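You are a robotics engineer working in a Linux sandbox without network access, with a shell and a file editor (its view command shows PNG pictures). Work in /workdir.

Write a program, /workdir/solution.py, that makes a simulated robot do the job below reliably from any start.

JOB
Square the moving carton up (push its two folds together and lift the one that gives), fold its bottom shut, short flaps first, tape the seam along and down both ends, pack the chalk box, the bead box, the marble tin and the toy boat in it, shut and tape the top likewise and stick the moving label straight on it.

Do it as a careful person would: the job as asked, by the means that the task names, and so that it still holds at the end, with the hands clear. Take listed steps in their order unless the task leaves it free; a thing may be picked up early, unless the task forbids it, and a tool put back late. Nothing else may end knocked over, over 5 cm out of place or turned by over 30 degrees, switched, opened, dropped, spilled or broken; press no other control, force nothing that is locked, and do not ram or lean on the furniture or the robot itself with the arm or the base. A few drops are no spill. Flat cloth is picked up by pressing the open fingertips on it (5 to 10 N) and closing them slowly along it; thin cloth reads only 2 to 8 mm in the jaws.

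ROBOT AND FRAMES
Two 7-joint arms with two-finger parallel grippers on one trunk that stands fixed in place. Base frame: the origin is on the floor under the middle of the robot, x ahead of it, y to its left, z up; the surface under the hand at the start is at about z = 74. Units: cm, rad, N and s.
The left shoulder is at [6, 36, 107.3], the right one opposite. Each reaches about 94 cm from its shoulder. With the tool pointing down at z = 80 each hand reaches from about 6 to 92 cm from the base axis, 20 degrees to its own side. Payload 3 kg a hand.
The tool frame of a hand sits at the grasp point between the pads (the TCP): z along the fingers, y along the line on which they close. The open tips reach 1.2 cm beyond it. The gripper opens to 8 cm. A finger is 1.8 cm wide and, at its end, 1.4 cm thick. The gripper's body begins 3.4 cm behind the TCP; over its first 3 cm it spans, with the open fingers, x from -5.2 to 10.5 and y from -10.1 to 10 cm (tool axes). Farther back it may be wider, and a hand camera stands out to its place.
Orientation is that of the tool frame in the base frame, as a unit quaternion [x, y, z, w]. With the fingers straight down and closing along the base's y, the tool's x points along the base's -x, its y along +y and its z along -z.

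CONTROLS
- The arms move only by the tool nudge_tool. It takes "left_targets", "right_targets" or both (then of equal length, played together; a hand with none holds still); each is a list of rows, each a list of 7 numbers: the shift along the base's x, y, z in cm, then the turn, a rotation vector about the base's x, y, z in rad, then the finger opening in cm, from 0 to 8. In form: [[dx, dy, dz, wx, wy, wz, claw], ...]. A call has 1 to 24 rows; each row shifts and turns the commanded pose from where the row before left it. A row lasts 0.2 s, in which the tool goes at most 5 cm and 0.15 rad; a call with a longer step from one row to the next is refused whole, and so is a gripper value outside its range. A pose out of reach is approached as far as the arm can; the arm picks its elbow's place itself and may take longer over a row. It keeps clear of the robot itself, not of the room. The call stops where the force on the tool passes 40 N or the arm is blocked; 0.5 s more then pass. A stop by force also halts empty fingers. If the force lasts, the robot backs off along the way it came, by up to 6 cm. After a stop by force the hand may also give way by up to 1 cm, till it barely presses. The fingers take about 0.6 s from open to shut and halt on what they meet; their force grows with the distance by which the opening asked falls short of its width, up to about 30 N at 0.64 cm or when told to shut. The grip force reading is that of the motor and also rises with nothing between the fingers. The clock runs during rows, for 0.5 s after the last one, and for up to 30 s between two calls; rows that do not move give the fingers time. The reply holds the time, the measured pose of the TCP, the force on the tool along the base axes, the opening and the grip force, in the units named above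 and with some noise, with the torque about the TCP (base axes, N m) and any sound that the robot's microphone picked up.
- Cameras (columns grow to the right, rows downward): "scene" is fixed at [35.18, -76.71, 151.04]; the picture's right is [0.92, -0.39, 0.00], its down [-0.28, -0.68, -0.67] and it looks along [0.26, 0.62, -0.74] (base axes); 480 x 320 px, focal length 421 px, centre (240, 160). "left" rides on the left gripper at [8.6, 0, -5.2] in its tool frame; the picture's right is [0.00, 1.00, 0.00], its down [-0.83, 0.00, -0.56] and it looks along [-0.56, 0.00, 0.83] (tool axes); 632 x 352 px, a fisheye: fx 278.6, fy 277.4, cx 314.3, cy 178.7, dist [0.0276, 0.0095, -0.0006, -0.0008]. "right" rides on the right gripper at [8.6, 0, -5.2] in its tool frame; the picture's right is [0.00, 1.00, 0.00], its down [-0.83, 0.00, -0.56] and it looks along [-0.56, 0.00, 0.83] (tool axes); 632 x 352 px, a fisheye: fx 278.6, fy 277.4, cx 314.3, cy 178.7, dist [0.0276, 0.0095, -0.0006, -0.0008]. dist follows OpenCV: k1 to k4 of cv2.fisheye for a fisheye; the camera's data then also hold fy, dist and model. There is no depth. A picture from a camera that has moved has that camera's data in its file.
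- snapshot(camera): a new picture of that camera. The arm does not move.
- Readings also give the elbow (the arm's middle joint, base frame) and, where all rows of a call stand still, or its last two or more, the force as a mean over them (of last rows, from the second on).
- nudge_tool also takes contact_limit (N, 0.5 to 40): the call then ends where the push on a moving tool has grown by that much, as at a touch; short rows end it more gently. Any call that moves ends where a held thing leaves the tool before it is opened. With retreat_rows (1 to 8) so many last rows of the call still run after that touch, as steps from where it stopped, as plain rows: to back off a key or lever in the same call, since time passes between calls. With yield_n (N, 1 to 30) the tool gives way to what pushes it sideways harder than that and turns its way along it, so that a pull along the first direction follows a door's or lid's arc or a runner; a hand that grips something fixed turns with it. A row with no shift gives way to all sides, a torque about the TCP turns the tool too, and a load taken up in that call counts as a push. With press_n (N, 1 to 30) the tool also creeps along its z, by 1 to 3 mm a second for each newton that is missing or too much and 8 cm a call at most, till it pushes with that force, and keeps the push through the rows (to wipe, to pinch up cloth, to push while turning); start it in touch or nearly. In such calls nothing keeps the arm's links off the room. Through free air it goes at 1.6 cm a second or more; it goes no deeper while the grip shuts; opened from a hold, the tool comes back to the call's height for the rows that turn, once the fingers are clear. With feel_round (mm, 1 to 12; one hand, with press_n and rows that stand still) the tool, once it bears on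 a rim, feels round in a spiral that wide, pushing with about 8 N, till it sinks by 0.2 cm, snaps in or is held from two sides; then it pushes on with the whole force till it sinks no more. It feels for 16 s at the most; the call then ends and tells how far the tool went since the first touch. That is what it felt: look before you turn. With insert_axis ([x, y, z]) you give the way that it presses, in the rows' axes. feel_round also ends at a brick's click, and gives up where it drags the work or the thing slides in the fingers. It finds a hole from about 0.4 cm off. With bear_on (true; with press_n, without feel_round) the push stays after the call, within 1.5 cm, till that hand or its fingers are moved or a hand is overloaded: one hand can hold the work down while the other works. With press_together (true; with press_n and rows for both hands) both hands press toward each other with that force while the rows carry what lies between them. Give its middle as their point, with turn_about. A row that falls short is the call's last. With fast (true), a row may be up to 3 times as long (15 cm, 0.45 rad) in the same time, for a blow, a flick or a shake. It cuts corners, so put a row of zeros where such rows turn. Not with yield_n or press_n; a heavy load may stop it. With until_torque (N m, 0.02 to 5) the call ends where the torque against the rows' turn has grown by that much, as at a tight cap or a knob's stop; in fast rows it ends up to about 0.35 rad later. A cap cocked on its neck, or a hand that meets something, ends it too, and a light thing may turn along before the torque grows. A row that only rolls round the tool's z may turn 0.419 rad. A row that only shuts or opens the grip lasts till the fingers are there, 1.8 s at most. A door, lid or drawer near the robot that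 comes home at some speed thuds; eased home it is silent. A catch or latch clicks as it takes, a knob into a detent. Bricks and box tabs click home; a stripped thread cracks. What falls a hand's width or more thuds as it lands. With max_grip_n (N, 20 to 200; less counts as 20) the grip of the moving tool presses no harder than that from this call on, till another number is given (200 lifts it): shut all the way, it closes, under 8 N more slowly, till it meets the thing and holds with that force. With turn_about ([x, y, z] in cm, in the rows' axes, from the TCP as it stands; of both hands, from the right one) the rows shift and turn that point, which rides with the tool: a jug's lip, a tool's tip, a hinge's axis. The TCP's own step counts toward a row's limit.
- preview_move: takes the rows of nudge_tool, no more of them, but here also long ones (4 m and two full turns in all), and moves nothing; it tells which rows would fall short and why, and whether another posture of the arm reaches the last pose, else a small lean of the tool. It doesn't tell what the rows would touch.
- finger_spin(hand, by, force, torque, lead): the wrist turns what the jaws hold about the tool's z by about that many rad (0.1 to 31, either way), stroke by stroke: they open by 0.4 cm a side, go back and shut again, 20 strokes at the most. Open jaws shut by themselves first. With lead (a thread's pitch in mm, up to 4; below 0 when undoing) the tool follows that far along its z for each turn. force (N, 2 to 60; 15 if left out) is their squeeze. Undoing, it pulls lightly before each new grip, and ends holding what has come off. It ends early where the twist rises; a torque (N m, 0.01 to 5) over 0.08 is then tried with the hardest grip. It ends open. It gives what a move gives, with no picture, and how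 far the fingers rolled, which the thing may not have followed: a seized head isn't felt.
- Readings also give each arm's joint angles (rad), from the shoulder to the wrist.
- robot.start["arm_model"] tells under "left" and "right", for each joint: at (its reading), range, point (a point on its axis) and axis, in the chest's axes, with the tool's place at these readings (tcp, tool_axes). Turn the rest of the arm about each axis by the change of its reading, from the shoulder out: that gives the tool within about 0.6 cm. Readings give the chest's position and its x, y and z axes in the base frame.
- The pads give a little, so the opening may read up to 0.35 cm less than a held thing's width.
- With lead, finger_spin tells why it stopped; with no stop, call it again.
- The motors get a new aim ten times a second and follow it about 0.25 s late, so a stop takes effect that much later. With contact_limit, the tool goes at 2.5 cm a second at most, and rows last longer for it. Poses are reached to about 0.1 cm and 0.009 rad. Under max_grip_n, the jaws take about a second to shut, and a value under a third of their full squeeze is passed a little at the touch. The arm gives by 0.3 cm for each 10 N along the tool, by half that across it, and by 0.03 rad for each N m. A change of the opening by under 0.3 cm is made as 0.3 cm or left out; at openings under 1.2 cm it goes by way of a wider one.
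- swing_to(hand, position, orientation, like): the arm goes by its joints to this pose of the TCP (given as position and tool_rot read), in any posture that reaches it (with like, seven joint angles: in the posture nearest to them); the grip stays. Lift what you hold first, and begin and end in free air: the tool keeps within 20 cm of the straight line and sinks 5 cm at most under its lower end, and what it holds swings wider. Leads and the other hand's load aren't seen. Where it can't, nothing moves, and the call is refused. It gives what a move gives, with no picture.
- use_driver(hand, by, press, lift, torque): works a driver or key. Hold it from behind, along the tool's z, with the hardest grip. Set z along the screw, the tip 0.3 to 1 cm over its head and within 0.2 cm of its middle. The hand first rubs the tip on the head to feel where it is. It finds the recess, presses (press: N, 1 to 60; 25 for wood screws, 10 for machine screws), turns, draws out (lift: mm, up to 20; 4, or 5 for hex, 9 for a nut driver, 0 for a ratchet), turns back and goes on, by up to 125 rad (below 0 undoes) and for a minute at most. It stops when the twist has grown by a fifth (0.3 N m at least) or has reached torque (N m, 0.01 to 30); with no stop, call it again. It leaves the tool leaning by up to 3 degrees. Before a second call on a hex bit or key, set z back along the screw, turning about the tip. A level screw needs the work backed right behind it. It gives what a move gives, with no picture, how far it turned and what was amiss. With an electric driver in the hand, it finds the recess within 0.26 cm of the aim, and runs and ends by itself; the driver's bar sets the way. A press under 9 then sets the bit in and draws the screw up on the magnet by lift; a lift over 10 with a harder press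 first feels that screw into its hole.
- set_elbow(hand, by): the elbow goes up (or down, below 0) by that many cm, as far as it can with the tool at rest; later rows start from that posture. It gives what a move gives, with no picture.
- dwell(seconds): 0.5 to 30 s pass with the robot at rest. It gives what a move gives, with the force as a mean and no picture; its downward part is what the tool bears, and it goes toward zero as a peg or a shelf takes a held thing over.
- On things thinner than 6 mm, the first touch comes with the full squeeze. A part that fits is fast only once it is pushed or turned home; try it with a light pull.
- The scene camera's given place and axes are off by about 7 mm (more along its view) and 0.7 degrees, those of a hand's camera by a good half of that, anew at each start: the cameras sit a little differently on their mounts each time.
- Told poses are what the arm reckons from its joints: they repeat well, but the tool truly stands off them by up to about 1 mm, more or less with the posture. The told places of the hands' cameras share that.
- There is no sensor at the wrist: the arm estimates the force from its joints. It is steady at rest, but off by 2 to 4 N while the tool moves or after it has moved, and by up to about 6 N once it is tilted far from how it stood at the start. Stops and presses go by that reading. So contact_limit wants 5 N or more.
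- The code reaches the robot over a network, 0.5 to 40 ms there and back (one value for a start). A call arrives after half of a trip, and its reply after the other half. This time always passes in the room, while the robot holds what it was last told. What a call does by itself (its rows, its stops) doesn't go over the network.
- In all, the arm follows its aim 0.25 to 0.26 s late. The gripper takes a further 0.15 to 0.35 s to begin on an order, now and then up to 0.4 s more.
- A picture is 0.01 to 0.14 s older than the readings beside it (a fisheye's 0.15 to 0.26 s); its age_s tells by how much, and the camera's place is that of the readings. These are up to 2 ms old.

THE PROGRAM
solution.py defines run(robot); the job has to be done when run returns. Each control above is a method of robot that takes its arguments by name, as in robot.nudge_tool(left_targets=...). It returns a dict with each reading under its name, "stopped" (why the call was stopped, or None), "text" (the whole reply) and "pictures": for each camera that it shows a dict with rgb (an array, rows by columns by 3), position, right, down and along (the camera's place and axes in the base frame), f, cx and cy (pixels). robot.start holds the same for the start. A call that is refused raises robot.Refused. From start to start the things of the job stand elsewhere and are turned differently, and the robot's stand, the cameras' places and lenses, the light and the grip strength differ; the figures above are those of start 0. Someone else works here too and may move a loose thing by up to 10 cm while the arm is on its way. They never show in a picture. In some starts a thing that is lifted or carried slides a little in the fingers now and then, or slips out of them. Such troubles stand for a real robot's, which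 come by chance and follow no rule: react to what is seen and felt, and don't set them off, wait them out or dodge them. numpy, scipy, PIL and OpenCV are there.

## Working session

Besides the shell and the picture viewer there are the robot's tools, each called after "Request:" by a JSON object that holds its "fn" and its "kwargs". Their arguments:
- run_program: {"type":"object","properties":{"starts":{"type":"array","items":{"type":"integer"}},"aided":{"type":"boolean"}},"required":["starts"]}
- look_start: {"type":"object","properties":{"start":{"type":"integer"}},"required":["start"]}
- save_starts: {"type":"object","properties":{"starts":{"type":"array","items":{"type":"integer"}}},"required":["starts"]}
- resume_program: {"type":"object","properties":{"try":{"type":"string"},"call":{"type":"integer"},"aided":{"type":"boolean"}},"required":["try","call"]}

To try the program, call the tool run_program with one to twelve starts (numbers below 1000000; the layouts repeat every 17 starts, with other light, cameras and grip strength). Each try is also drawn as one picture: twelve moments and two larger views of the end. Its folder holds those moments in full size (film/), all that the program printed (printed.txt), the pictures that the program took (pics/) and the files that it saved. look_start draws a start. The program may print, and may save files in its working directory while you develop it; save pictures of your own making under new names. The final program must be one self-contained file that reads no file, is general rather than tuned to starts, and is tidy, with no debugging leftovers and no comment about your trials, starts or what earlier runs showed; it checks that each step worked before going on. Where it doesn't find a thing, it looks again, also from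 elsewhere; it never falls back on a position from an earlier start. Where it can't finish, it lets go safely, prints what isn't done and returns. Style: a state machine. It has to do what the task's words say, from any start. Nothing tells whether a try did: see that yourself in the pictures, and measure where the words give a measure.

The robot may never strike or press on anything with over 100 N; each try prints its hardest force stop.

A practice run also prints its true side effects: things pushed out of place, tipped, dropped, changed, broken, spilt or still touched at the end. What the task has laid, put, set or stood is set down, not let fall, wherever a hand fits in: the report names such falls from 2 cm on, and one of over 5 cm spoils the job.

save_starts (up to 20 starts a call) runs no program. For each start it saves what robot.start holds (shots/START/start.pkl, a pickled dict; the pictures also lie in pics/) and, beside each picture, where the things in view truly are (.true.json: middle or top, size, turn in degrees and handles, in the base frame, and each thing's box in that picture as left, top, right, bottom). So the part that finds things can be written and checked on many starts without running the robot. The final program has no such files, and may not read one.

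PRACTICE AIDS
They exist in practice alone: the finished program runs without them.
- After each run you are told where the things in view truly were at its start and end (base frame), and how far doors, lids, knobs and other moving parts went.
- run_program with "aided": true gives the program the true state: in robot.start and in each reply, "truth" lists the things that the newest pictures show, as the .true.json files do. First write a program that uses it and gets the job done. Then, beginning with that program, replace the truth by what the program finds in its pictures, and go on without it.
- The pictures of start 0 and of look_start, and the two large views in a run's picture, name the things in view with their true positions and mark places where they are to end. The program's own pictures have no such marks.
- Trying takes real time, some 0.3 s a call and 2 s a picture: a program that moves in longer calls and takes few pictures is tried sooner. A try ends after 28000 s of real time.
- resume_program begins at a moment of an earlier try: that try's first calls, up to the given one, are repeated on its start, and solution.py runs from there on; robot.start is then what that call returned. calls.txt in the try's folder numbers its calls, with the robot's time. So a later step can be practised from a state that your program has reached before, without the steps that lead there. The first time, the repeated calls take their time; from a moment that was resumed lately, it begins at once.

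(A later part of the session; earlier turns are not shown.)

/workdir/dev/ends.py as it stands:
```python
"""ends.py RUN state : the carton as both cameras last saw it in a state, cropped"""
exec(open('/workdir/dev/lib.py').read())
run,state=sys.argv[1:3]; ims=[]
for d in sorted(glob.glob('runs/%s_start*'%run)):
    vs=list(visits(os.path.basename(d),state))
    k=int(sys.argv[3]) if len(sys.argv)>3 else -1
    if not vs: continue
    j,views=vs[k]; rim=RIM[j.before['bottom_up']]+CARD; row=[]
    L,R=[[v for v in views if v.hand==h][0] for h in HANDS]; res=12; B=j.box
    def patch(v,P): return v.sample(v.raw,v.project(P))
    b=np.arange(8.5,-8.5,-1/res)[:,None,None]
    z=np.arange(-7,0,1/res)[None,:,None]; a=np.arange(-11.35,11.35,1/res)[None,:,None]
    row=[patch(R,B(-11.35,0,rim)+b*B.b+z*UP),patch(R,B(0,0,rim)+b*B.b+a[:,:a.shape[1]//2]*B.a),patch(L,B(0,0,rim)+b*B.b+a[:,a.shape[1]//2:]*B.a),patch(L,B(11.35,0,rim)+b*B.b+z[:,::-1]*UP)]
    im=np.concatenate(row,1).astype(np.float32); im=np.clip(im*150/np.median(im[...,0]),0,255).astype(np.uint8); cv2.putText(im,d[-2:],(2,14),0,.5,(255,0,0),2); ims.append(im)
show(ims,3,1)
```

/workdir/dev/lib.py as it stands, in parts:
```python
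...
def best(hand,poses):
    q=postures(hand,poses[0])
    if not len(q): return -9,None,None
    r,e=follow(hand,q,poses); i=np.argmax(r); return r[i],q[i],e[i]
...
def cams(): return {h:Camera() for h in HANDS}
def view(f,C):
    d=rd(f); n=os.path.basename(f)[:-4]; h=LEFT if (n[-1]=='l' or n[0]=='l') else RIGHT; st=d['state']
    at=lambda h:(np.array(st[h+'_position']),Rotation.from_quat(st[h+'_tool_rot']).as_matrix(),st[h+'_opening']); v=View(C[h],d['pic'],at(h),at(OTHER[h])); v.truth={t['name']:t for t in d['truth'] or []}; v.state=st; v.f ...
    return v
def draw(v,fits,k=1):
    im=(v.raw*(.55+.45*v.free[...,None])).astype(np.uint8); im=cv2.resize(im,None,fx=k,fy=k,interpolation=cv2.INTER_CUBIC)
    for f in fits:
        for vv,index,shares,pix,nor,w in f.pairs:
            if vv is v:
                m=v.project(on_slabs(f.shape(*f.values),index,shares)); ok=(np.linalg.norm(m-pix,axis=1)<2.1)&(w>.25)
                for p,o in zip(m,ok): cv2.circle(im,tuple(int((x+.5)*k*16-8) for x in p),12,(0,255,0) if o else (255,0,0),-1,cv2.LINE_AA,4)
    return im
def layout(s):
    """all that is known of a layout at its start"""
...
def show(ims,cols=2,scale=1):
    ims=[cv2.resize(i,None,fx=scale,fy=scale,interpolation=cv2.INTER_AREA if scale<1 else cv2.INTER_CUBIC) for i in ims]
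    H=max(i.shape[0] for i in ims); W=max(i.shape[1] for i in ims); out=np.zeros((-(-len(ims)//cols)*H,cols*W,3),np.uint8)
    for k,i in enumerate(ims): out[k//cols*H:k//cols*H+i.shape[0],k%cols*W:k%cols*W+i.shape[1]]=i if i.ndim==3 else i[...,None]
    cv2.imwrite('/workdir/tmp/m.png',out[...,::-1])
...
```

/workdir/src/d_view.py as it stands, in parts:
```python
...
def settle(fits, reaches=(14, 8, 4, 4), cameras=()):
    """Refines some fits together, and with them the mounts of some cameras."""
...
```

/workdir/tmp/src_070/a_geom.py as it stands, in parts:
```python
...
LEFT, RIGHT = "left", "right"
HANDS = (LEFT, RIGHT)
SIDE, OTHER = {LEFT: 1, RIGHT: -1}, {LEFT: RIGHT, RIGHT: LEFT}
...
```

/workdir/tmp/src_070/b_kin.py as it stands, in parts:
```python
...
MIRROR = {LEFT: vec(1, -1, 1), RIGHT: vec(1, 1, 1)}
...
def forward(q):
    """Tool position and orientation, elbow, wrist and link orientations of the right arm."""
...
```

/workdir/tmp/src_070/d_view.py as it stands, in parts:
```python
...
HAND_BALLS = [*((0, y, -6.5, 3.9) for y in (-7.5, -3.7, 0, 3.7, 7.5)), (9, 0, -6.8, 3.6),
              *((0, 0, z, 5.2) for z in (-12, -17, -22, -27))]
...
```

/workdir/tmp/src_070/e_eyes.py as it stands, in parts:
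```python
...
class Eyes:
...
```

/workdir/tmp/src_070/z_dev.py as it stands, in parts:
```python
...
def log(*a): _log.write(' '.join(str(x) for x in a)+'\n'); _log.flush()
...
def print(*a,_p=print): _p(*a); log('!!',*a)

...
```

```bash
cd /workdir && cat > tmp/t16.py <<'E'
exec(open('/workdir/dev/lib.py').read())
for run in sys.argv[1:]:
    fs=sorted(glob.glob('runs/%s/0[0-9][0-9]_survey_?.pkl'%run))[:4]; C=cams(); V=[view(f,C) for f in fs]
    e=Eyes.__new__(Eyes); fits=e.layout(V); settle(fits,(6,4,4),list(C.values())); print(run,[(f.values,round(f.agreement,2)) for f in fits])
show([draw(v,fits) for v in V],2,1)
E
python3 tmp/t16.py 070_start99 070_start100 070_start95; grep "fit" runs/070_start99/log.txt | sed -n 3p;  grep "fit" runs/070_start100/log.txt | sed -n 3p; awk '/== pack_toy/{n++} n>=4' runs/070_start85/log.txt | sed 's/ q\[[^]]*\]//g' | grep -v "preview" | cut -c1-210 | sed -n 1,150p | awk '/== take_gun/{exit} {print}'
```

```text
070_start99 [(array([60. , -9.7, 87. ]), np.float64(0.88)), (array([62.1, 27. , -0.2]), np.float64(0.92)), (array([ 64.4, -45.2,  -3.9]), np.float64(0.74))]
070_start100 [(array([ 60.9,  -4.9, -89.9]), np.float64(0.95)), (array([ 61.5,  34.7, -85.7]), np.float64(0.94)), (array([ 63.6, -39.1,   4.5]), np.float64(0.8))]
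070_start95 [(array([ 66.8,   3.8, -83.9]), np.float64(0.98)), (array([62.3, 47.8, 79.6]), np.float64(0.93)), (array([ 65.3, -33.3,   4.4]), np.float64(0.8))]
   fit [60.1 -9.8 87.1] 0.88 [62.1 27.0 -0.2] 0.91 [64.3 -45.1 -4.2] 0.78
   fit [60.9 -4.9 -89.9] 0.95 [61.5 34.7 -85.7] 0.94 [63.6 -39.1 4.5] 0.80
== pack_toy 365 474s
#367 476s L[58.4 -11.6 96.1] F[1.1 -0.8 0.1] o4.0 
   fit [57.8 -11.8 118.5 90.9 -70.4 -67.0 -63.3 -70.6] 0.80
   A bbf=90 btf=-64 bw=92 fbf=90 ftf=-63 ltf=-62 lw=88 rtf=-61 rw=88 ([64.6, -7.8, 79.3], -63.0, 90) [57.8, -11.4, 74.8]
#370 478s L[58.2 -11.7 87.2] F[-0.6 0.0 0.7] o4.0 
   confirm carton [57.8 -11.8 118.5 90.9 -70.4 -67.0 -63.3 -70.6]
   fit [58.0 -11.6 117.5 92.2 -65.9 -65.3 -62.4 -70.6] 0.85
   A bbf=90 btf=-64 bw=92 fbf=90 ftf=-63 lw=88 rbf=90 rtf=-61 rw=88 ([64.6, -7.8, 79.3], -63.0, 90) [57.8, -11.4, 74.8]
#372 481s L[58.2 -11.7 81.2] F[1.7 1.0 -0.2] o4.0 
#373 484s L[58.3 -11.7 79.2] F[-1.9 -1.2 0.4] o4.0 
#374 485s L[58.3 -11.7 79.2] F[-1.8 -1.1 1.0] o4.8 
#375 488s L[58.2 -11.7 96.2] F[-0.5 -1.0 -0.4] o4.8 
   A  False False
== check_toy 375 488s
#377 490s L[58.0 -11.8 95.2] F[-0.3 -0.8 0.2] o8.0 
== check_open 378 490s
#381 493s L[52.2 -1.2 108.0] F[0.0 0.3 -0.5] o8.0 R[63.5 -22.5 107.7] F[0.0 0.8 0.0] o8.0 
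   fit [58.1 -11.6 117.8 91.9 -63.0 -62.5 -65.5 -68.0] 0.94
   fit [58.1 -11.7 117.8 91.9 -62.9 -62.4 -65.4 -67.3] 0.94
   A btf=-64 bw=92 ftf=-63 ltf=-62 lw=88 rbf=90 rtf=-61 rw=88 ([64.6, -7.8, 79.2], -63.0, 90) [57.8, -11.4, 74.8]
== fold_short 383 493s
#386 495s L[48.5 7.0 93.7] F[-0.1 0.7 1.6] o0.0 R[67.9 -30.4 93.5] F[0.3 1.4 1.1] o0.0 
#387 496s L[48.5 7.0 89.8] F[-0.6 -0.8 -1.0] o0.0 R[67.9 -30.4 89.6] F[-0.6 0.5 -0.5] o0.0 
   confirm carton [58.1 -11.7 117.8 91.9 -62.9 -62.4 -65.4 -67.3]
   fit [58.0 -11.8 117.7 91.9 -60.8 -64.0 -62.8 -64.5] 0.70
   A ftf=-63 lbf=90 ltf=-62 lw=88 rbf=90 rtf=-61 rw=88 ([64.6, -7.8, 79.2], -63.0, 90) [57.8, -11.4, 74.8]
#390 502s L[55.2 -5.8 85.4] F[0.5 -2.2 3.7] o0.0 R[61.1 -17.5 85.2] F[-2.2 1.9 5.5] o0.0 
#391 504s L[55.1 -5.6 87.9] F[-0.8 -0.8 0.3] o0.0 R[61.2 -17.8 87.7] F[1.7 0.6 0.0] o0.0 
#392 505s L[52.8 -1.2 97.9] F[0.0 -0.1 -0.1] o0.0 R[63.6 -22.3 97.7] F[0.5 1.0 -1.0] o0.0 
== check_open 392 505s
#395 507s L[52.6 -1.0 108.0] F[0.5 0.5 1.0] o7.9 R[63.7 -22.5 107.8] F[0.9 0.4 -0.9] o8.0 
   fit [58.0 -11.8 118.2 91.7 -61.2 50.5 -60.7 57.4] 0.91
   fit [58.0 -11.8 118.2 91.6 -61.1 50.3 -60.6 51.7] 0.92
   A btf=-64 bw=92 ftf=-63 ltf=49 lw=88 rbf=90 rtf=56 rw=88 ([64.6, -7.8, 79.2], -62.0, 90) [57.8, -11.4, 74.8]
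== fold_long 397 507s
#400 510s L[70.1 2.1 95.3] F[0.5 -0.7 1.4] o0.0 R[54.2 -14.0 99.6] F[-0.3 1.2 0.4] o8.0 
#401 511s L[70.2 2.0 91.4] F[-2.1 0.4 2.1] o0.0 R[54.1 -13.9 90.6] F[0.5 1.4 0.4] o8.0 
   confirm carton [58.0 -11.8 118.2 91.6 -61.1 50.3 -60.6 51.7]
   fit [57.9 -11.7 117.6 94.0 -63.7 50.3 -62.4 51.7] 0.68
   A bbf=90 btf=-64 bw=92 ftf=-63 ltf=49 lw=88 rbf=90 rtf=56 rw=88 ([64.6, -7.8, 79.2], -62.0, 90) [57.8, -11.4, 74.8]
#404 513s L[70.1 2.1 88.4] F[-1.1 -0.2 1.1] o0.0 R[54.2 -14.0 85.2] F[1.0 1.3 3.4] o7.9 
#405 517s L[58.1 -4.4 88.5] F[-0.8 0.4 5.0] o0.0 
#406 520s R[45.8 -25.8 88.0] F[-0.5 1.1 -0.6] o0.0 
#407 522s L[57.8 -4.7 86.6] F[-4.7 0.4 8.1] o0.0 
#408 526s R[58.1 -19.2 86.2] F[3.5 2.9 6.9] o0.0 
#409 528s L[57.7 4.5 99.3] F[-1.4 0.3 0.6] o0.0 
== hold_shut 409 528s
#411 531s L[55.7 -4.3 99.6] F[-1.4 0.4 1.6] o8.0 
#412 532s L[55.8 -4.3 93.9] F[-1.5 0.9 -0.6] o8.0 
#413 534s L[54.6 -4.9 87.5] F[2.7 3.2 4.8] o8.0 
#414 536s L[54.4 -5.0 86.3] F[-3.1 1.3 6.8] o7.9 
#415 537s R[60.9 -24.6 98.0] F[-0.2 2.3 -1.3] o0.0 
#417 540s R[63.7 -22.5 107.8] F[0.0 1.2 -0.5] o8.0 
   fit [57.6 -10.3 115.7 92.6 85.0 84.4 87.0 85.0] 0.94
   fit [57.6 -10.3 115.6 92.6 84.8 84.7 87.0 84.9] 0.94
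   A bbf=90 btf=82 bw=92 fbf=90 ftf=83 lbf=90 ltf=90 lw=88 rtf=90 ([64.1, -6.6, 79.3], -64.0, 90) [57.2, -10.0, 74.8]
!! In hold_shut: the flaps are not held shut
#419 544s L[53.4 -3.1 105.0] F[0.4 0.6 0.3] o8.0 R[64.0 -23.1 112.8] F[-0.4 1.2 0.0] o8.0 
== check_open 419 544s
#422 545s L[52.4 0.6 108.0] F[-0.1 -0.3 0.4] o8.0 R[62.8 -21.2 107.8] F[0.9 1.4 1.2] o8.0 
   fit [57.1 -9.7 116.3 91.2 91.4 75.6 91.2 76.3] 0.83
   fit [57.1 -9.7 116.0 91.3 35.5 67.8 31.6 65.1] 0.87
   A btf=36 bw=92 ftf=32 lbf=90 ltf=88 lw=88 rtf=88 rw=88 ([63.8, -6.1, 79.2], -64.0, 90) [56.9, -9.5, 74.8]
== fold_long 424 545s
#427 548s L[64.4 1.0 99.7] F[-1.2 -2.0 0.3] o0.0 R[53.2 -11.8 99.6] F[0.6 0.8 0.6] o8.0 
#428 549s L[64.4 1.0 95.8] F[-0.4 -0.3 -0.8] o0.0 R[53.2 -11.7 90.6] F[0.3 0.5 0.6] o8.0 
   confirm carton [57.1 -9.7 116.0 91.3 35.5 67.8 31.6 65.1]
   fit [57.2 -9.8 115.3 93.7 40.0 67.9 34.7 65.3] 0.86
   A bbf=90 btf=41 bw=92 ftf=32 ltf=88 lw=88 rbf=90 rtf=88 rw=88 ([63.9, -6.1, 79.2], -64.0, 90) [56.9, -9.5, 74.8]
#431 551s L[64.4 0.9 92.8] F[-0.7 -0.4 0.3] o0.0 R[53.3 -11.7 85.7] F[-0.2 0.8 4.9] o7.9 stopped in row 5 (right hand): the force on the tool passed its limit at 40 N (the readings are from after the stop); the
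!! In fold_long: a move ended early (stopped in row 5 (right hand): the force on the tool passed its limit at 40 N (the readings are from after the stop); the commanded pose is now the measured one)
#432 554s L[64.4 1.0 104.8] F[0.7 0.1 -0.9] o0.0 R[53.2 -11.7 104.6] F[0.1 0.3 -0.4] o8.0 
== check_open 432 554s
#434 555s L[64.4 12.6 107.2] F[0.5 -0.1 -0.2] o0.0 R[53.3 -23.3 107.0] F[0.7 1.0 0.6] o8.0 
#435 558s sw L[51.8 9.0 109.3] F[-1.9 0.5 0.9] o0.0 
#436 560s L[51.8 9.0 109.3] F[-0.8 0.8 0.7] o8.0 
#439 562s R[62.4 -28.5 109.2] F[0.6 1.3 -0.4] o8.0 
#440 563s L[51.8 1.1 107.7] F[-0.6 -0.5 1.0] o8.0 R[62.4 -20.5 107.6] F[0.5 0.4 0.2] o8.0 
   fit [57.7 -9.7 115.7 89.9 34.6 70.9 30.5 70.9] 0.86
   fit [57.7 -9.7 115.7 90.1 35.1 67.5 30.4 68.4] 0.86
   A btf=36 bw=92 ftf=32 ltf=88 lw=88 rbf=90 rtf=88 rw=88 ([64.3, -5.9, 79.2], -64.0, 90) [57.3, -9.2, 74.8]
== fold_long 442 563s
#445 567s L[64.9 0.9 99.5] F[-2.1 0.3 -0.2] o0.0 R[53.9 -11.7 99.4] F[0.4 0.8 -0.4] o8.0 
#446 568s L[64.9 1.0 95.4] F[0.8 0.7 0.7] o0.0 R[53.9 -11.6 90.5] F[-0.7 0.7 0.9] o8.0 
   confirm carton [57.7 -9.7 115.7 90.1 35.1 67.5 30.4 68.4]
   fit [57.6 -9.6 115.7 93.7 41.6 67.5 33.8 68.6] 0.85
   A bbf=90 btf=42 bw=92 ftf=32 ltf=88 lw=88 rbf=90 rtf=88 rw=88 ([64.3, -5.9, 79.2], -64.0, 90) [57.3, -9.2, 74.8]
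#449 570s L[64.9 1.0 92.7] F[0.1 0.6 -0.6] o0.0 R[53.9 -11.6 85.8] F[0.0 -0.1 3.9] o8.0 stopped in row 5 (right hand): the force on the tool passed its limit at 40 N (the readings are from after the stop); the 
!! In fold_long: a move ended early (stopped in row 5 (right hand): the force on the tool passed its limit at 40 N (the readings are from after the stop); the commanded pose is now the measured one)
#450 573s L[64.8 1.0 104.8] F[-0.6 -1.5 0.3] o0.0 R[53.9 -11.5 104.6] F[0.9 0.5 -0.8] o8.0 
== check_open 450 573s
#453 576s L[52.4 1.1 107.7] F[1.0 1.8 0.7] o8.0 R[62.9 -20.6 107.6] F[0.7 1.7 0.2] o8.0 
   fit [57.9 -9.5 116.4 90.9 33.2 71.7 29.1 72.7] 0.80
   fit [57.9 -9.5 116.5 91.0 38.9 68.2 29.2 64.7] 0.77
   A btf=37 bw=92 ftf=32 ltf=88 lw=88 rbf=90 rtf=88 rw=88 ([64.7, -5.7, 79.2], -64.0, 90) [57.8, -9.0, 74.8]
== fold_long 455 576s
#458 579s L[64.9 1.3 99.5] F[-0.8 -1.2 0.1] o0.0 R[54.0 -11.5 99.4] F[0.4 0.6 0.8] o8.0 
#459 580s L[64.9 1.3 95.5] F[-0.2 -0.9 1.0] o0.0 R[54.0 -11.4 90.4] F[0.9 0.6 1.1] o8.0 
   confirm carton [57.9 -9.5 116.5 91.0 38.9 68.2 29.2 64.7]
   fit [57.9 -9.3 115.2 92.5 44.4 68.2 34.2 64.9] 0.82
   A bbf=90 btf=42 bw=92 ftf=32 ltf=88 lw=88 rbf=90 rtf=88 rw=88 ([64.7, -5.7, 79.3], -64.0, 90) [57.8, -9.0, 74.8]
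#462 582s L[65.0 1.3 92.8] F[-0.3 -0.1 -0.6] o0.0 R[54.2 -11.4 85.7] F[-1.1 0.2 4.1] o7.9 stopped in row 5 (right hand): the force on the tool passed its limit at 40 N (the readings are from after the stop); th
!! In fold_long: a move ended early (stopped in row 5 (right hand): the force on the tool passed its limit at 40 N (the readings are from after the stop); the commanded pose is now the measured one)
#463 585s L[65.0 1.3 104.7] F[-0.7 0.4 0.1] o0.0 R[54.2 -11.3 104.6] F[0.4 0.7 -0.4] o8.0 
== check_open 463 585s
#466 588s L[52.6 1.3 107.7] F[1.5 0.3 1.2] o8.0 R[63.3 -20.1 107.6] F[0.1 1.1 -0.3] o8.0 
   fit [58.1 -9.3 116.7 91.1 34.8 71.0 29.0 70.8] 0.85
   fit [58.1 -9.3 116.6 91.2 36.5 68.1 29.3 63.2] 0.85
   A btf=37 bw=92 ftf=32 lbf=90 ltf=88 lw=88 rbf=90 rtf=88 rw=88 ([64.8, -5.6, 79.2], -64.0, 90) [57.9, -9.0, 74.8]
== put_back 468 588s
#471 593s L[49.8 7.5 98.4] F[1.1 2.1 2.9] o8.0 R[66.6 -26.1 98.5] F[0.0 0.6 1.0] o8.0 
#472 595s L[51.1 4.8 85.5] F[0.5 0.5 3.1] o8.0 R[65.2 -23.4 85.4] F[0.6 0.4 1.3] o8.0 
   confirm carton [58.1 -9.3 116.6 91.2 36.5 68.1 29.3 63.2]
   fit [58.2 -9.2 116.3 92.0 36.5 70.9 33.3 71.0] 0.58
   A btf=37 ftf=32 lbf=90 ltf=88 lw=88 rbf=90 rtf=88 rw=88 ([64.8, -5.6, 79.2], -64.0, 90) [57.9, -9.0, 74.8]
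#475 597s L[52.2 2.8 82.5] F[-0.5 -0.5 2.6] o8.0 R[64.3 -21.4 82.4] F[0.5 1.0 0.1] o8.0 
#476 599s L[52.7 2.2 82.5] F[-0.9 12.0 3.5] o8.0 R[64.0 -20.9 82.5] F[3.4 -9.2 -0.5] o8.0 
#477 600s L[52.7 2.1 82.5] F[-3.1 14.4 4.0] o8.0 R[64.0 -21.0 82.5] F[4.5 -12.9 0.7] o8.0 
#478 601s L[52.0 -0.2 83.5] F[-4.6 15.4 -0.1] o8.0 R[64.5 -22.7 83.4] F[5.5 -12.6 -0.7] o8.0 
#479 604s L[51.5 0.2 82.5] F[-0.8 0.6 1.6] o8.0 R[64.7 -22.8 82.5] F[0.2 0.9 1.3] o8.0 
#480 606s L[48.8 4.9 102.5] F[1.2 0.9 2.1] o8.0 R[67.5 -27.5 102.4] F[0.9 0.0 0.6] o8.0 
== check_open 480 606s
#483 612s L[52.4 -1.1 107.7] F[-0.2 0.8 1.4] o8.0 R[63.9 -21.6 107.8] F[-0.3 0.1 -0.2] o8.0 
   fit [58.0 -11.6 118.4 90.8 35.1 72.3 30.0 68.0] 0.89
   fit [58.0 -11.6 118.3 90.8 35.9 66.5 30.1 66.7] 0.89
   A btf=37 bw=92 ftf=32 lbf=90 ltf=88 lw=88 rtf=88 rw=88 ([64.6, -7.6, 79.2], -62.0, 90) [57.8, -11.2, 74.8]
== fold_long 485 612s
#488 615s L[65.1 -0.7 99.5] F[0.1 -0.4 1.5] o0.0 R[54.2 -13.6 99.5] F[-0.4 0.2 0.2] o8.0 
#489 616s L[65.0 -0.7 95.5] F[-0.3 -0.3 0.7] o0.0 R[54.2 -13.6 90.6] F[-0.7 1.0 0.8] o8.0 
   confirm carton [58.0 -11.6 118.3 90.8 35.9 66.5 30.1 66.7]
   fit [58.0 -11.3 116.5 91.7 42.1 66.5 33.2 66.6] 0.65
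   A bbf=90 btf=41 bw=92 ftf=32 ltf=88 lw=88 rbf=90 rtf=88 rw=88 ([64.6, -7.6, 79.2], -62.0, 90) [57.8, -11.2, 74.8]
#492 618s L[65.0 -0.7 92.4] F[-0.1 0.6 1.0] o0.0 R[54.3 -13.5 85.7] F[3.4 2.0 15.7] o8.0 
#493 621s L[58.4 -4.2 88.0] F[-0.6 -1.1 4.1] o0.0 
#494 623s R[51.2 -22.6 92.4] F[0.3 0.8 0.4] o0.0 
#495 625s L[58.1 -4.5 86.3] F[-2.0 -2.9 6.8] o0.0 
#496 628s R[58.1 -18.9 86.0] F[2.8 3.0 5.6] o0.0 
#497 630s L[57.9 4.6 99.0] F[0.1 1.7 -0.3] o0.0 
== hold_shut 497 630s
#499 633s L[56.0 -4.2 99.2] F[2.2 0.7 1.8] o8.0 
#500 634s L[56.0 -4.2 93.6] F[-0.1 0.7 1.7] o8.0 
#501 636s L[54.8 -4.8 87.3] F[3.6 2.2 4.9] o8.0 
#502 638s L[54.6 -5.0 86.0] F[-3.2 2.1 8.7] o7.9 
#503 639s R[60.9 -24.2 97.9] F[-0.2 2.7 -1.2] o0.0 
#505 642s R[63.7 -22.1 107.8] F[0.4 0.8 0.3] o8.0 
   fit [57.9 -11.6 118.1 92.5 88.8 85.4 87.7 84.2] 0.94
   fit [57.9 -11.6 118.2 92.6 88.6 84.2 87.8 84.0] 0.94
   A bbf=90 btf=87 bw=92 fbf=90 ftf=85 lbf=90 ltf=90 lw=88 rtf=90 ([64.4, -7.7, 79.2], -62.0, 90) [57.6, -11.3, 74.8]
```

```bash
cd /workdir && cat dev/moved.py | head -20; python3 dev/moved.py 070 | cut -c1-250; python3 dev/ends.py 070 check_seam 0; cp tmp/m.png tmp/m1.png; python3 dev/ends.py 070 check_label;  python3 -c "
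import cv2,numpy as np
a=cv2.imread('tmp/m1.png');b=cv2.imread('tmp/m.png');cv2.imwrite('tmp/m.png',np.concatenate([a,b]))"
```

```text
exec(open('/workdir/dev/lib.py').read())
for d in sorted(glob.glob('/workdir/runs/%s_start*'%sys.argv[1])):
    last={}; out=[]
    for f in sorted(glob.glob(d+'/[0-9]*.pkl'),key=lambda f:int(os.path.basename(f).split('_')[0])):
        n=os.path.basename(f)[:-4]
        for t in rd(f)['truth'] or []:
            k=t['name']
            if 'centre' not in t or 'carton ' in k: continue
            c=np.array(t['centre'])
            if k in last:
                dd=c-last[k][0]
                if np.linalg.norm(dd[:2])>2.5 and abs(dd[2])<0.3 and not('carton' in k and ('flat' in n+last[k][1] or 'open_up' in n+last[k][1])) and not ('gun' in k and c[2]>80): out.append('%s %s->%s d%s yaw %s->%s'%(k,last[k][1],n,dd[:2],last[k][2],t['yaw']))
            last[k]=(c,n,t['yaw'])
    print(os.path.basename(d),*out,sep='\n   ')
070_start100
   chalk box 025_survey_r->047_check_flat_l d[1.  2.5] yaw -89.0->-92.0
   toy boat 025_survey_r->047_check_flat_l d[0.1 2.5] yaw -90.0->-93.0
   moving carton 095_square_r->105_check_open_l d[ 1.4 -4.7] yaw -55.0->-55.0
070_start103
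   moving carton 091_square_r->101_check_open_l d[-0.5 -3.6] yaw -63.0->-63.0
070_start85
   chalk box 022_survey_r->046_check_flat_l d[0.1 2.5] yaw -4.0->-6.0
   moving carton 096_square_r->106_check_open_l d[ 0.6 -4.1] yaw -60.0->-60.0
070_start87
   moving carton 101_square_r->111_check_open_l d[ 1.6 -4.6] yaw -54.0->-54.0
   marble tin 341_take_toy_l->344_take_toy_l d[1.1 7.8] yaw -91.0->-97.0
070_start88
   chalk box 025_survey_r->046_check_flat_l d[0.  2.8] yaw -3.0->-5.0
   marble tin 025_survey_r->046_check_flat_l d[0.2 2.5] yaw -90.0->-92.0
   moving carton 101_square_r->111_check_open_l d[ 2.1 -4.7] yaw -48.0->-47.0
   red tape gun 452_take_gun_r->462_take_gun_r d[-1.6 -2.8] yaw -2.0->7.0
070_start91
   moving carton 102_square_r->112_check_open_l d[ 1.2 -4.4] yaw -57.0->-56.0
070_start94
   moving carton 097_square_r->107_check_open_l d[ 0.5 -4.1] yaw -60.0->-59.0
070_start95
070_start96
   chalk box 022_survey_r->045_check_flat_l d[-0.1  2.8] yaw -3.0->-5.0
   moving carton 095_square_r->105_check_open_l d[ 0.5 -3.2] yaw -59.0->-59.0
   small yellow play board 012_survey_r->214_return_gun_r d[0.3 2.5] yaw -90.0->-92.0
070_start99
   moving carton 090_square_r->100_check_open_l d[ 0.2 -3.5] yaw -60.0->-59.0
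```

View /workdir/tmp/m.png

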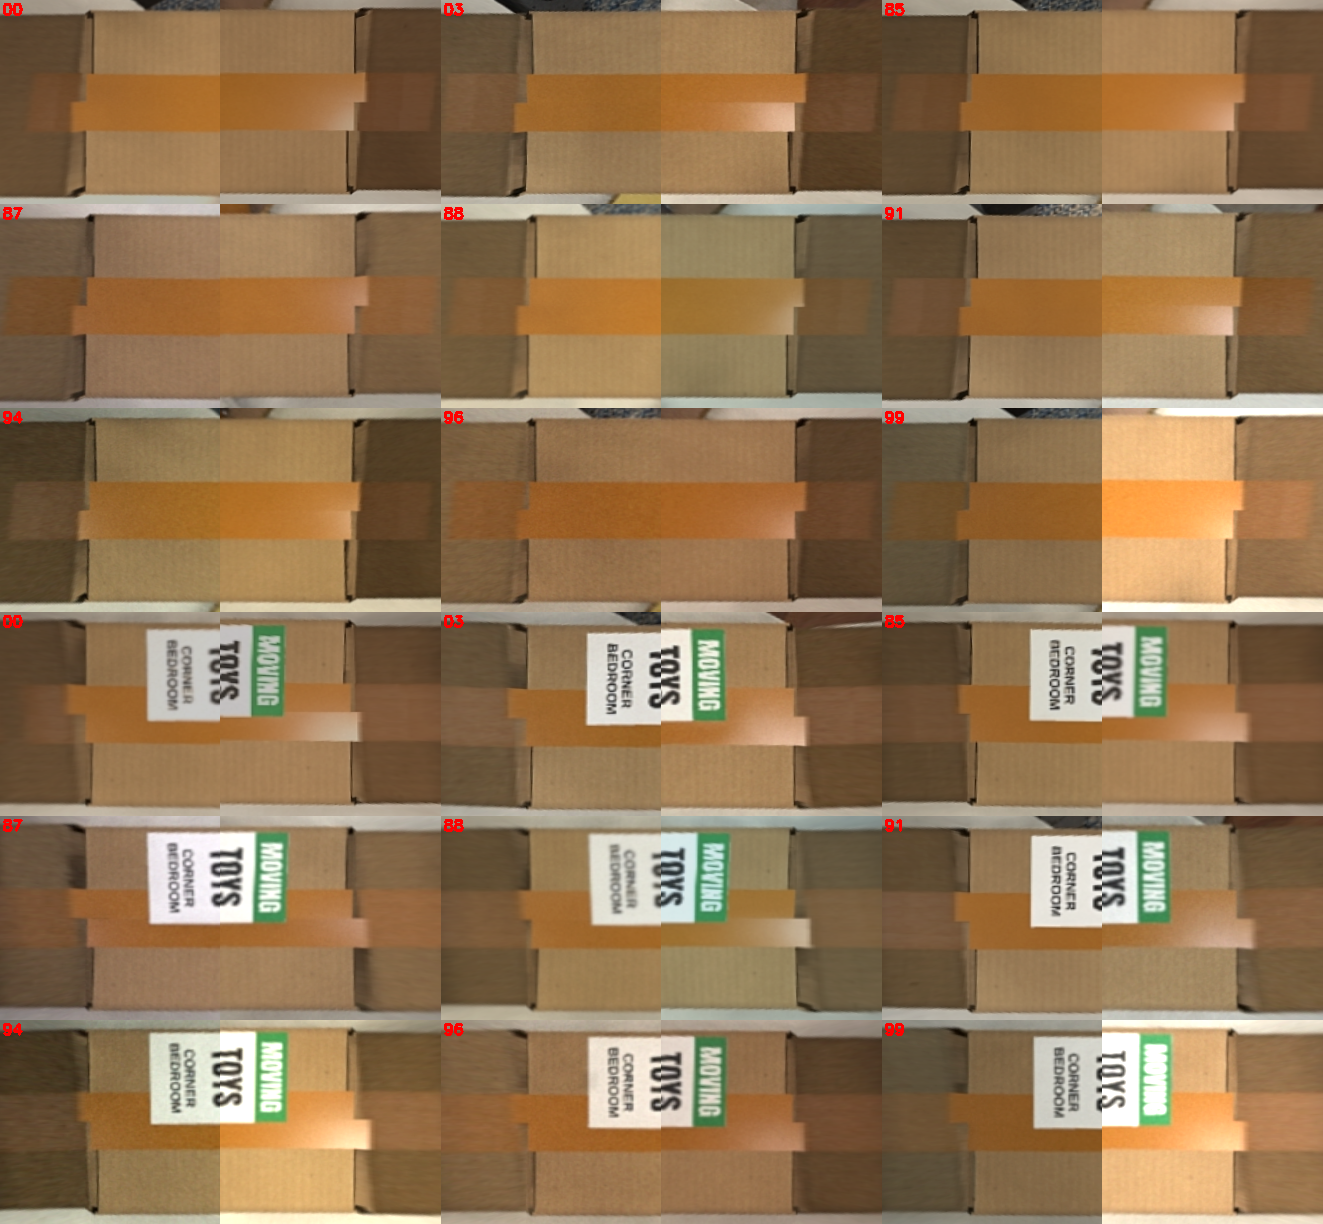

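```bash
cd /workdir && for d in runs/069_start* runs/070_start*; do echo -n "${d##*/} "; grep "^   A.*btf" $d/log.txt | tail -1 | cut -c1-60; done; for s in 87 88 91; do awk '/== tape/{n++} n==2' runs/070_start$s/log.txt | sed 's/ q\[[^]]*\]//g' | sed -n 1,26p | grep -v " sw " | tail -13 | cut -c1-110; echo; done
```

```text
069_start72    A btf=90 bw=92 ftf=90 lbf=90 ltf=90 lw=88 rtf=90 rw=88 ([
069_start73    A btf=90 bw=93 ftf=90 lbf=90 ltf=90 lw=87 rbf=90 rtf=90 r
069_start75    A bbf=89 btf=90 bw=92 ftf=90 lbf=90 ltf=90 lw=88 rtf=90 r
069_start76    A btf=90 bw=92 fbf=90 ftf=90 lbf=90 ltf=90 lw=88 rtf=90 r
069_start79    A btf=90 bw=92 ftf=90 lbf=90 ltf=90 lw=88 rtf=90 rw=88 ([
069_start80    A bbf=89 btf=90 bw=92 ftf=90 lbf=90 ltf=90 lw=88 rtf=90 r
069_start81    A btf=90 bw=93 fbf=89 ftf=90 lbf=90 ltf=90 lw=87 rtf=90 r
069_start83    A btf=90 bw=92 ftf=90 lbf=90 ltf=90 lw=88 rtf=90 rw=88 ([
069_start84    A btf=90 bw=92 ftf=90 lbf=90 ltf=90 lw=88 rbf=90 rtf=90 r
069_start86    A bbf=89 btf=89 bw=92 ftf=89 lbf=90 ltf=90 lw=88 rtf=90 r
070_start100    A btf=88 bw=92 ftf=88 lbf=90 ltf=90 lw=88 rtf=90 rw=88 ([
070_start103    A bbf=88 btf=90 bw=92 ftf=90 lbf=90 ltf=90 lw=88 rtf=90 r
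070_start85    A btf=90 bw=92 ftf=90 lbf=90 ltf=90 lw=88 rtf=90 rw=88 ([
070_start87    A btf=87 bw=93 ftf=87 lbf=90 ltf=90 lw=87 rbf=90 rtf=90 r
070_start88    A btf=86 bw=93 fbf=90 ftf=86 lbf=90 ltf=90 lw=87 rtf=90 r
070_start91    A btf=90 bw=92 ftf=90 lbf=90 ltf=90 lw=88 rtf=90 rw=88 ([
070_start94    A btf=90 bw=92 ftf=90 lbf=90 ltf=90 lw=88 rtf=90 rw=88 ([
070_start95 070_start96    A btf=90 bw=92 ftf=90 ltf=90 lw=88 rbf=90 rtf=90 rw=88 ([
070_start99    A btf=90 bw=93 fbf=90 ftf=90 lbf=90 ltf=90 lw=87 rtf=90 r
#465 595s R[75.8 -28.6 93.4] F[-0.1 -0.3 -3.3] o2.2 heard: rip
#471 603s R[65.0 -13.7 105.9] F[2.4 -1.6 -3.6] o2.2 
#472 604s R[65.0 -13.7 105.7] F[2.7 -1.8 -1.5] o2.2 
#473 605s R[65.0 -13.6 105.5] F[2.4 -1.5 0.5] o2.2 
#474 606s R[65.0 -13.7 105.4] F[2.6 -2.1 5.0] o2.2 heard: rip
#475 609s R[58.7 -5.3 105.4] F[4.1 -1.6 5.5] o2.2 heard: rip, rip
#476 613s L[62.0 8.0 89.4] F[-0.5 2.5 2.0] o6.0 
#477 617s R[49.2 7.7 104.9] F[1.7 -2.8 3.4] o2.2 heard: rip, rip, rip
#478 621s R[39.6 20.9 90.8] F[2.5 -2.3 -3.2] o2.2 
#479 622s L[59.7 3.8 87.4] F[0.8 2.3 0.9] o6.0 
#480 624s L[59.7 3.9 86.0] F[-0.8 2.5 7.2] o6.0 
#481 625s R[39.8 20.7 90.9] F[0.9 -1.3 -2.6] o2.2 
#482 626s R[39.9 20.4 90.9] F[1.9 -0.1 -4.6] o2.2 

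#482 630s R[76.7 -17.1 91.7] F[7.0 -3.4 -5.1] o2.2 heard: rip
#483 632s R[77.9 -18.4 93.5] F[2.0 0.6 -5.9] o2.2 heard: rip
#489 640s R[65.8 -4.6 106.0] F[1.2 0.3 -3.7] o2.2 
#490 641s R[65.9 -4.7 105.7] F[1.1 0.5 -2.0] o2.2 
#491 643s R[65.9 -4.6 105.5] F[1.4 0.0 0.5] o2.2 
#492 644s R[65.9 -4.6 105.4] F[1.5 -0.2 4.5] o2.2 heard: rip
#493 647s R[58.9 3.2 105.5] F[3.0 -1.4 5.3] o2.2 heard: rip, rip
#494 650s L[61.3 17.0 88.9] F[-0.7 2.2 1.9] o6.0 
#495 655s R[48.4 15.4 105.0] F[2.4 1.0 1.4] o2.2 heard: rip, rip, rip
#496 658s R[37.8 27.7 91.0] F[2.4 -2.3 -4.5] o2.2 
#497 660s L[59.4 12.6 86.9] F[-1.2 1.5 2.7] o6.0 
#498 662s L[59.4 12.6 86.0] F[-6.7 4.9 19.1] o6.0 
#499 663s R[37.9 27.5 91.0] F[1.7 0.3 -4.5] o2.2 

#456 583s R[63.5 -18.1 105.7] F[1.4 -0.1 -4.7] o2.2 
#457 584s R[63.5 -18.1 105.5] F[1.7 1.5 -4.2] o2.2 
#458 586s R[63.5 -18.2 105.2] F[1.2 2.2 -5.5] o2.2 
#459 587s R[63.5 -18.2 105.1] F[1.8 2.0 0.5] o2.2 heard: rip
#460 588s R[63.5 -18.2 105.1] F[1.9 1.6 6.6] o2.2 
#461 591s R[57.7 -9.4 105.2] F[2.5 1.1 9.7] o2.2 heard: rip, rip
#462 595s L[62.1 4.2 89.0] F[-1.6 0.9 0.2] o6.0 heard: rip
#463 599s R[49.1 4.1 104.6] F[1.0 1.0 7.7] o2.2 heard: rip, rip, rip
#464 603s R[40.4 17.8 90.8] F[-0.8 1.4 -3.5] o2.2 
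#465 605s L[59.6 0.1 86.9] F[-1.1 0.5 -0.3] o6.0 
#466 607s L[59.7 0.1 86.0] F[-3.9 3.9 13.4] o6.0 
#467 608s R[40.4 17.5 90.8] F[0.3 3.2 -3.6] o2.2 
#468 609s R[40.6 17.4 90.8] F[0.4 3.2 -3.7] o2.2 
```

```bash
cd /workdir && grep -H "leant" runs/06[4-9]*/log.txt runs/070*/log.txt | cut -c1-220; awk '/== tape/{n++} n==2' runs/070_start103/log.txt | sed -n 20,42p | cut -c1-210; grep -h "^#" runs/06[6-9]*/log.txt runs/070*/log.txt | sed 's/.*q\[[^]]*\] *//; s/^#[0-9]* //' | sed 's/[-0-9.]\+/N/g' | cut -c1-110 | sort | uniq -c | sort -rn | head -30
```

```text
runs/070_start103/log.txt:#462 613s R[52.1 12.3 99.4] F[2.2 -2.2 -5.8] o2.2 q[-0.3 0.9 1.4 2.1 -2.3 1.2 1.4] the left forearm leant on something, up to 9 N
#446 580s R[69.3 -21.1 105.2] F[2.8 -0.4 3.5] o2.2 q[-1.2 1.1 1.5 2.1 -2.2 0.4 1.1] 
#447 583s R[64.5 -11.8 105.3] F[2.8 -1.1 6.7] o2.2 q[-1.1 1.1 1.6 2.2 -2.3 0.7 1.2] heard: rip, rip, rip
#448 587s L[70.2 1.1 89.4] F[0.1 0.5 -0.1] o6.0 q[-0.1 1.3 1.1 0.8 -0.6 1.6 -2.0] 
#449 591s R[57.1 2.7 104.8] F[3.1 0.5 3.0] o2.2 q[-0.7 0.9 1.6 2.3 -2.3 1.0 1.3] heard: rip, rip, rip
#450 595s R[49.6 17.2 90.9] F[2.6 -1.0 -3.7] o2.2 q[0.3 1.0 0.9 1.9 -2.4 1.7 1.0] 
#451 596s L[67.2 -2.8 87.3] F[0.3 -0.7 1.9] o6.0 q[-0.1 1.3 1.1 1.0 -0.6 1.5 -1.9] 
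#452 598s L[67.3 -2.8 86.0] F[-0.1 0.6 8.0] o6.0 q[-0.1 1.3 1.1 1.0 -0.6 1.5 -1.9] 
#453 599s R[49.8 16.9 91.0] F[2.9 -1.3 -4.2] o2.2 q[0.3 1.0 0.9 2.0 -2.4 1.7 1.0] 
#454 600s R[49.9 16.8 91.0] F[3.0 -1.5 -4.3] o2.2 q[0.3 1.0 0.9 2.0 -2.4 1.7 1.0] 
#455 601s R[50.0 16.5 91.0] F[2.7 -0.5 -4.7] o2.2 q[0.3 0.9 0.9 2.0 -2.4 1.7 1.0] 
#456 602s R[50.1 16.3 91.0] F[1.9 2.0 -4.3] o2.2 q[0.3 0.9 0.9 2.0 -2.4 1.7 1.0] 
#457 604s R[50.1 16.2 91.0] F[0.9 4.0 -4.0] o2.2 q[0.3 0.9 0.9 2.0 -2.4 1.7 1.0] heard: rip
#458 605s R[50.1 16.2 89.9] F[1.2 4.0 -4.2] o2.2 q[0.3 1.0 0.9 2.0 -2.4 1.7 1.0] heard: rip
#459 606s R[50.1 16.2 88.9] F[0.9 3.8 -4.6] o2.2 q[0.3 1.0 0.9 2.0 -2.4 1.7 1.0] 
#460 608s R[50.1 16.2 87.9] F[1.2 2.8 -3.8] o2.2 q[0.3 1.0 0.9 1.9 -2.4 1.7 1.0] heard: rip
#461 611s R[55.4 5.9 99.2] F[-0.5 3.5 -2.1] o2.2 q[-0.5 0.9 1.4 2.2 -2.3 1.1 1.4] heard: snap
#462 613s R[52.1 12.3 99.4] F[2.2 -2.2 -5.8] o2.2 q[-0.3 0.9 1.4 2.1 -2.3 1.2 1.4] the left forearm leant on something, up to 9 N
#463 615s L[72.6 15.8 96.3] F[0.3 -1.2 -0.7] o6.0 q[-0.3 1.2 1.2 1.0 -0.6 1.7 -2.1] R[52.2 12.3 111.5] F[2.3 -1.1 -5.5] o2.2 q[-0.4 0.8 1.6 2.1 -2.1 1.2 1.2] 
#464 617s R[64.2 -10.9 113.5] F[2.6 -0.5 -4.0] o2.2 q[-1.1 1.1 1.7 2.2 -2.1 0.8 1.0] 
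== return_gun 464 617s
#466 621s R[67.9 -43.1 100.0] F[2.2 0.4 -4.8] o2.2 q[-1.5 1.1 1.6 2.1 -1.5 0.9 -2.4] 
   fit [0.5 0.0 1.3] 0.44
   fit [-4.5 -0.1 -0.6] 0.05
  10342 
    367 heard: rip
     90 heard: rip, rip, rip
     64 heard: snap
     46 heard: rip, rip
     23 stopped in row N (left hand): the force on the tool changed by as much as was asked; the commanded pose now li
     19 preview right hand would fall short: row N (row N: the arm would meet the other arm; short by N cm and N rad; 
     17 preview left hand would fall short: row N (row N: the arm would meet the other arm; short by N cm and N rad; n
     16 stopped in row N (right hand): the force on the tool passed its limit at N N (the readings are from after the 
     14 left hand out of reach, approached as far as the arm can: row N (row N: the arm is stretched; short by N cm an
      9 stopped in row N (left hand): the force on the tool passed its limit at N N (the readings are from after the s
      7 preview left hand would fall short: row N (row N: the arm is stretched; short by N cm and N rad; no clear post
      7 heard: snap, rip
      4 stopped in row N (right hand): the force on the tool changed by as much as was asked; the commanded pose now l
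      4 right hand out of reach, approached as far as the arm can: row N (row N: joint N at its end (N is at the shoul
      2 preview right hand would fall short: row N (row N: the arm would meet the robot's body; short by N cm and N ra
      2 preview left hand would fall short: row N, N (row N: joint N at its end (N is at the shoulder); short by N cm 
      2 heard: snap, rip, snap
      2 heard: rip, snap
      1 the left forearm leant on something, up to N N
      1 right hand out of reach, approached as far as the arm can: row N (row N: the arm is stretched; short by N cm a
      1 preview right hand would fall short: row N (row N: the arm is stretched; short by N cm and N rad; another post
      1 preview right hand would fall short: row N (row N: joint N at its end (N is at the shoulder); short by N cm an
      1 left hand out of reach, approached as far as the arm can: row N (row N: the arm would meet the other arm; shor
      1 left hand out of reach, approached as far as the arm can: row N (row N: joint N at its end (N is at the should
      1 heard: thud
```

```bash
cd /workdir && cat > tmp/t17.py <<'E'
import re
exec(open('/workdir/dev/lib.py').read())
def segd(P,a,b):
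    t=np.clip((P-a)@(b-a)/((b-a)@(b-a)),0,1); return np.linalg.norm(P-a-t[:,None]*(b-a),axis=1)
def parts(h,q):
    tcp,ax,el,wr,links=forward(q); m=MIRROR[h]; B=np.array(HAND_BALLS); return (tcp+(B[:,:3]*m)@ax.T)*m,B[:,3],el*m,wr*m,(tcp-20.7*ax[:,2])*m
for d in sorted(glob.glob('runs/069_start*')+glob.glob('runs/070_start*')):
    Q={};st='';out=[]
    for l in open(d+'/log.txt'):
        if l.startswith('=='): st=l.split()[1]
        for h,q in re.findall(r'([LR])\[[^]]*\] F\[[^]]*\] o\S+ q\[([^]]*)\]',l): Q[LEFT if h=='L' else RIGHT]=np.array(q.split(),float)
        if len(Q)==2 and l.startswith('#') and 'q[' in l:
            P={h:parts(h,Q[h]) for h in HANDS}; best=[]
            for h in HANDS:
                B,r,_,w,_=P[h]; _,_,el,wr,_=P[OTHER[h]]; B=np.r_[B,[w]]; r=np.r_[r,5.5]; g=segd(B,el,wr)-r; best.append((g.min(),h[0],int(g.argmin())))
            out.append((*min(best),st,l.split()[0]))
    out.sort(); print(d[5:],*['%.1f %s%d %s%s |'%o for o in out[:4]])
E
python3 tmp/t17.py
```

```text
069_start72 14.2 l8 fold_short#119 | 14.2 l8 fold_short#120 | 14.5 l7 place_flat#35 | 14.9 l8 fold_short#393 |
069_start73 9.7 l8 fold_short#115 | 12.3 r4 tape#176 | 13.7 l8 fold_short#383 | 13.7 r0 tape#452 |
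069_start75 11.4 l8 fold_short#117 | 11.6 l8 fold_short#116 | 13.0 l8 fold_short#388 | 14.2 l7 place_flat#33 |
069_start76 10.2 l7 fold_short#108 | 11.1 r0 tape#204 | 11.1 r0 tape#205 | 11.6 r4 tape#216 |
069_start79 12.2 l9 fold_short#437 | 12.7 l8 fold_short#159 | 13.4 r4 tape#229 | 14.7 l8 fold_short#436 |
069_start80 11.9 l8 fold_short#387 | 12.8 l8 fold_short#113 | 15.5 l9 stand_up#72 | 15.7 r4 fold_long#402 |
069_start81 9.8 l8 fold_short#125 | 10.0 l7 fold_short#412 | 11.0 l7 fold_short#413 | 13.4 l7 fold_short#124 |
069_start83 9.3 l7 fold_short#405 | 13.7 r0 tape#187 | 14.2 r0 tape#480 | 14.6 r1 tape#486 |
069_start84 12.9 r4 tape#163 | 14.2 l7 fold_short#99 | 14.7 l0 fold_short#100 | 14.9 r0 tape#171 |
069_start86 7.2 r0 tape#174 | 7.2 r0 tape#175 | 7.2 r0 tape#176 | 7.2 r0 tape#177 |
070_start100 12.3 l7 fold_short#113 | 13.2 r4 tape#181 | 15.6 r0 tape#460 | 15.6 r0 tape#461 |
070_start103 7.9 r3 tape#462 | 8.2 r4 tape#191 | 8.3 r0 tape#187 | 8.5 r0 tape#179 |
070_start85 10.7 r4 tape#542 | 11.2 l7 fold_short#115 | 11.4 l8 fold_short#114 | 12.9 l8 place_flat#33 |
070_start87 9.8 l8 fold_short#120 | 13.2 l8 fold_short#410 | 13.6 l7 fold_short#119 | 15.2 l8 place_flat#36 |
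070_start88 9.4 l8 fold_short#120 | 11.2 l8 fold_short#119 | 12.7 l7 fold_short#414 | 14.0 l8 fold_short#415 |
070_start91 11.4 l8 fold_short#121 | 12.7 l8 fold_short#397 | 13.4 r4 tape#188 | 14.2 l4 fold_long#411 |
070_start94 11.4 l8 fold_short#115 | 13.0 r7 fold_long#135 | 13.2 l9 stand_up#74 | 13.3 l7 fold_short#396 |
070_start95 22.5 l0 survey#6 | 23.4 l0 survey#3 | 23.4 l0 survey#4 | 27.3 l0 survey#89 |
070_start96 12.6 l8 fold_short#394 | 13.2 r1 tape#475 | 13.7 r0 tape#469 | 13.7 r0 tape#470 |
070_start99 11.2 l7 fold_short#108 | 11.2 l7 fold_short#109 | 12.6 r4 tape#457 | 13.1 r0 tape#465 |
```

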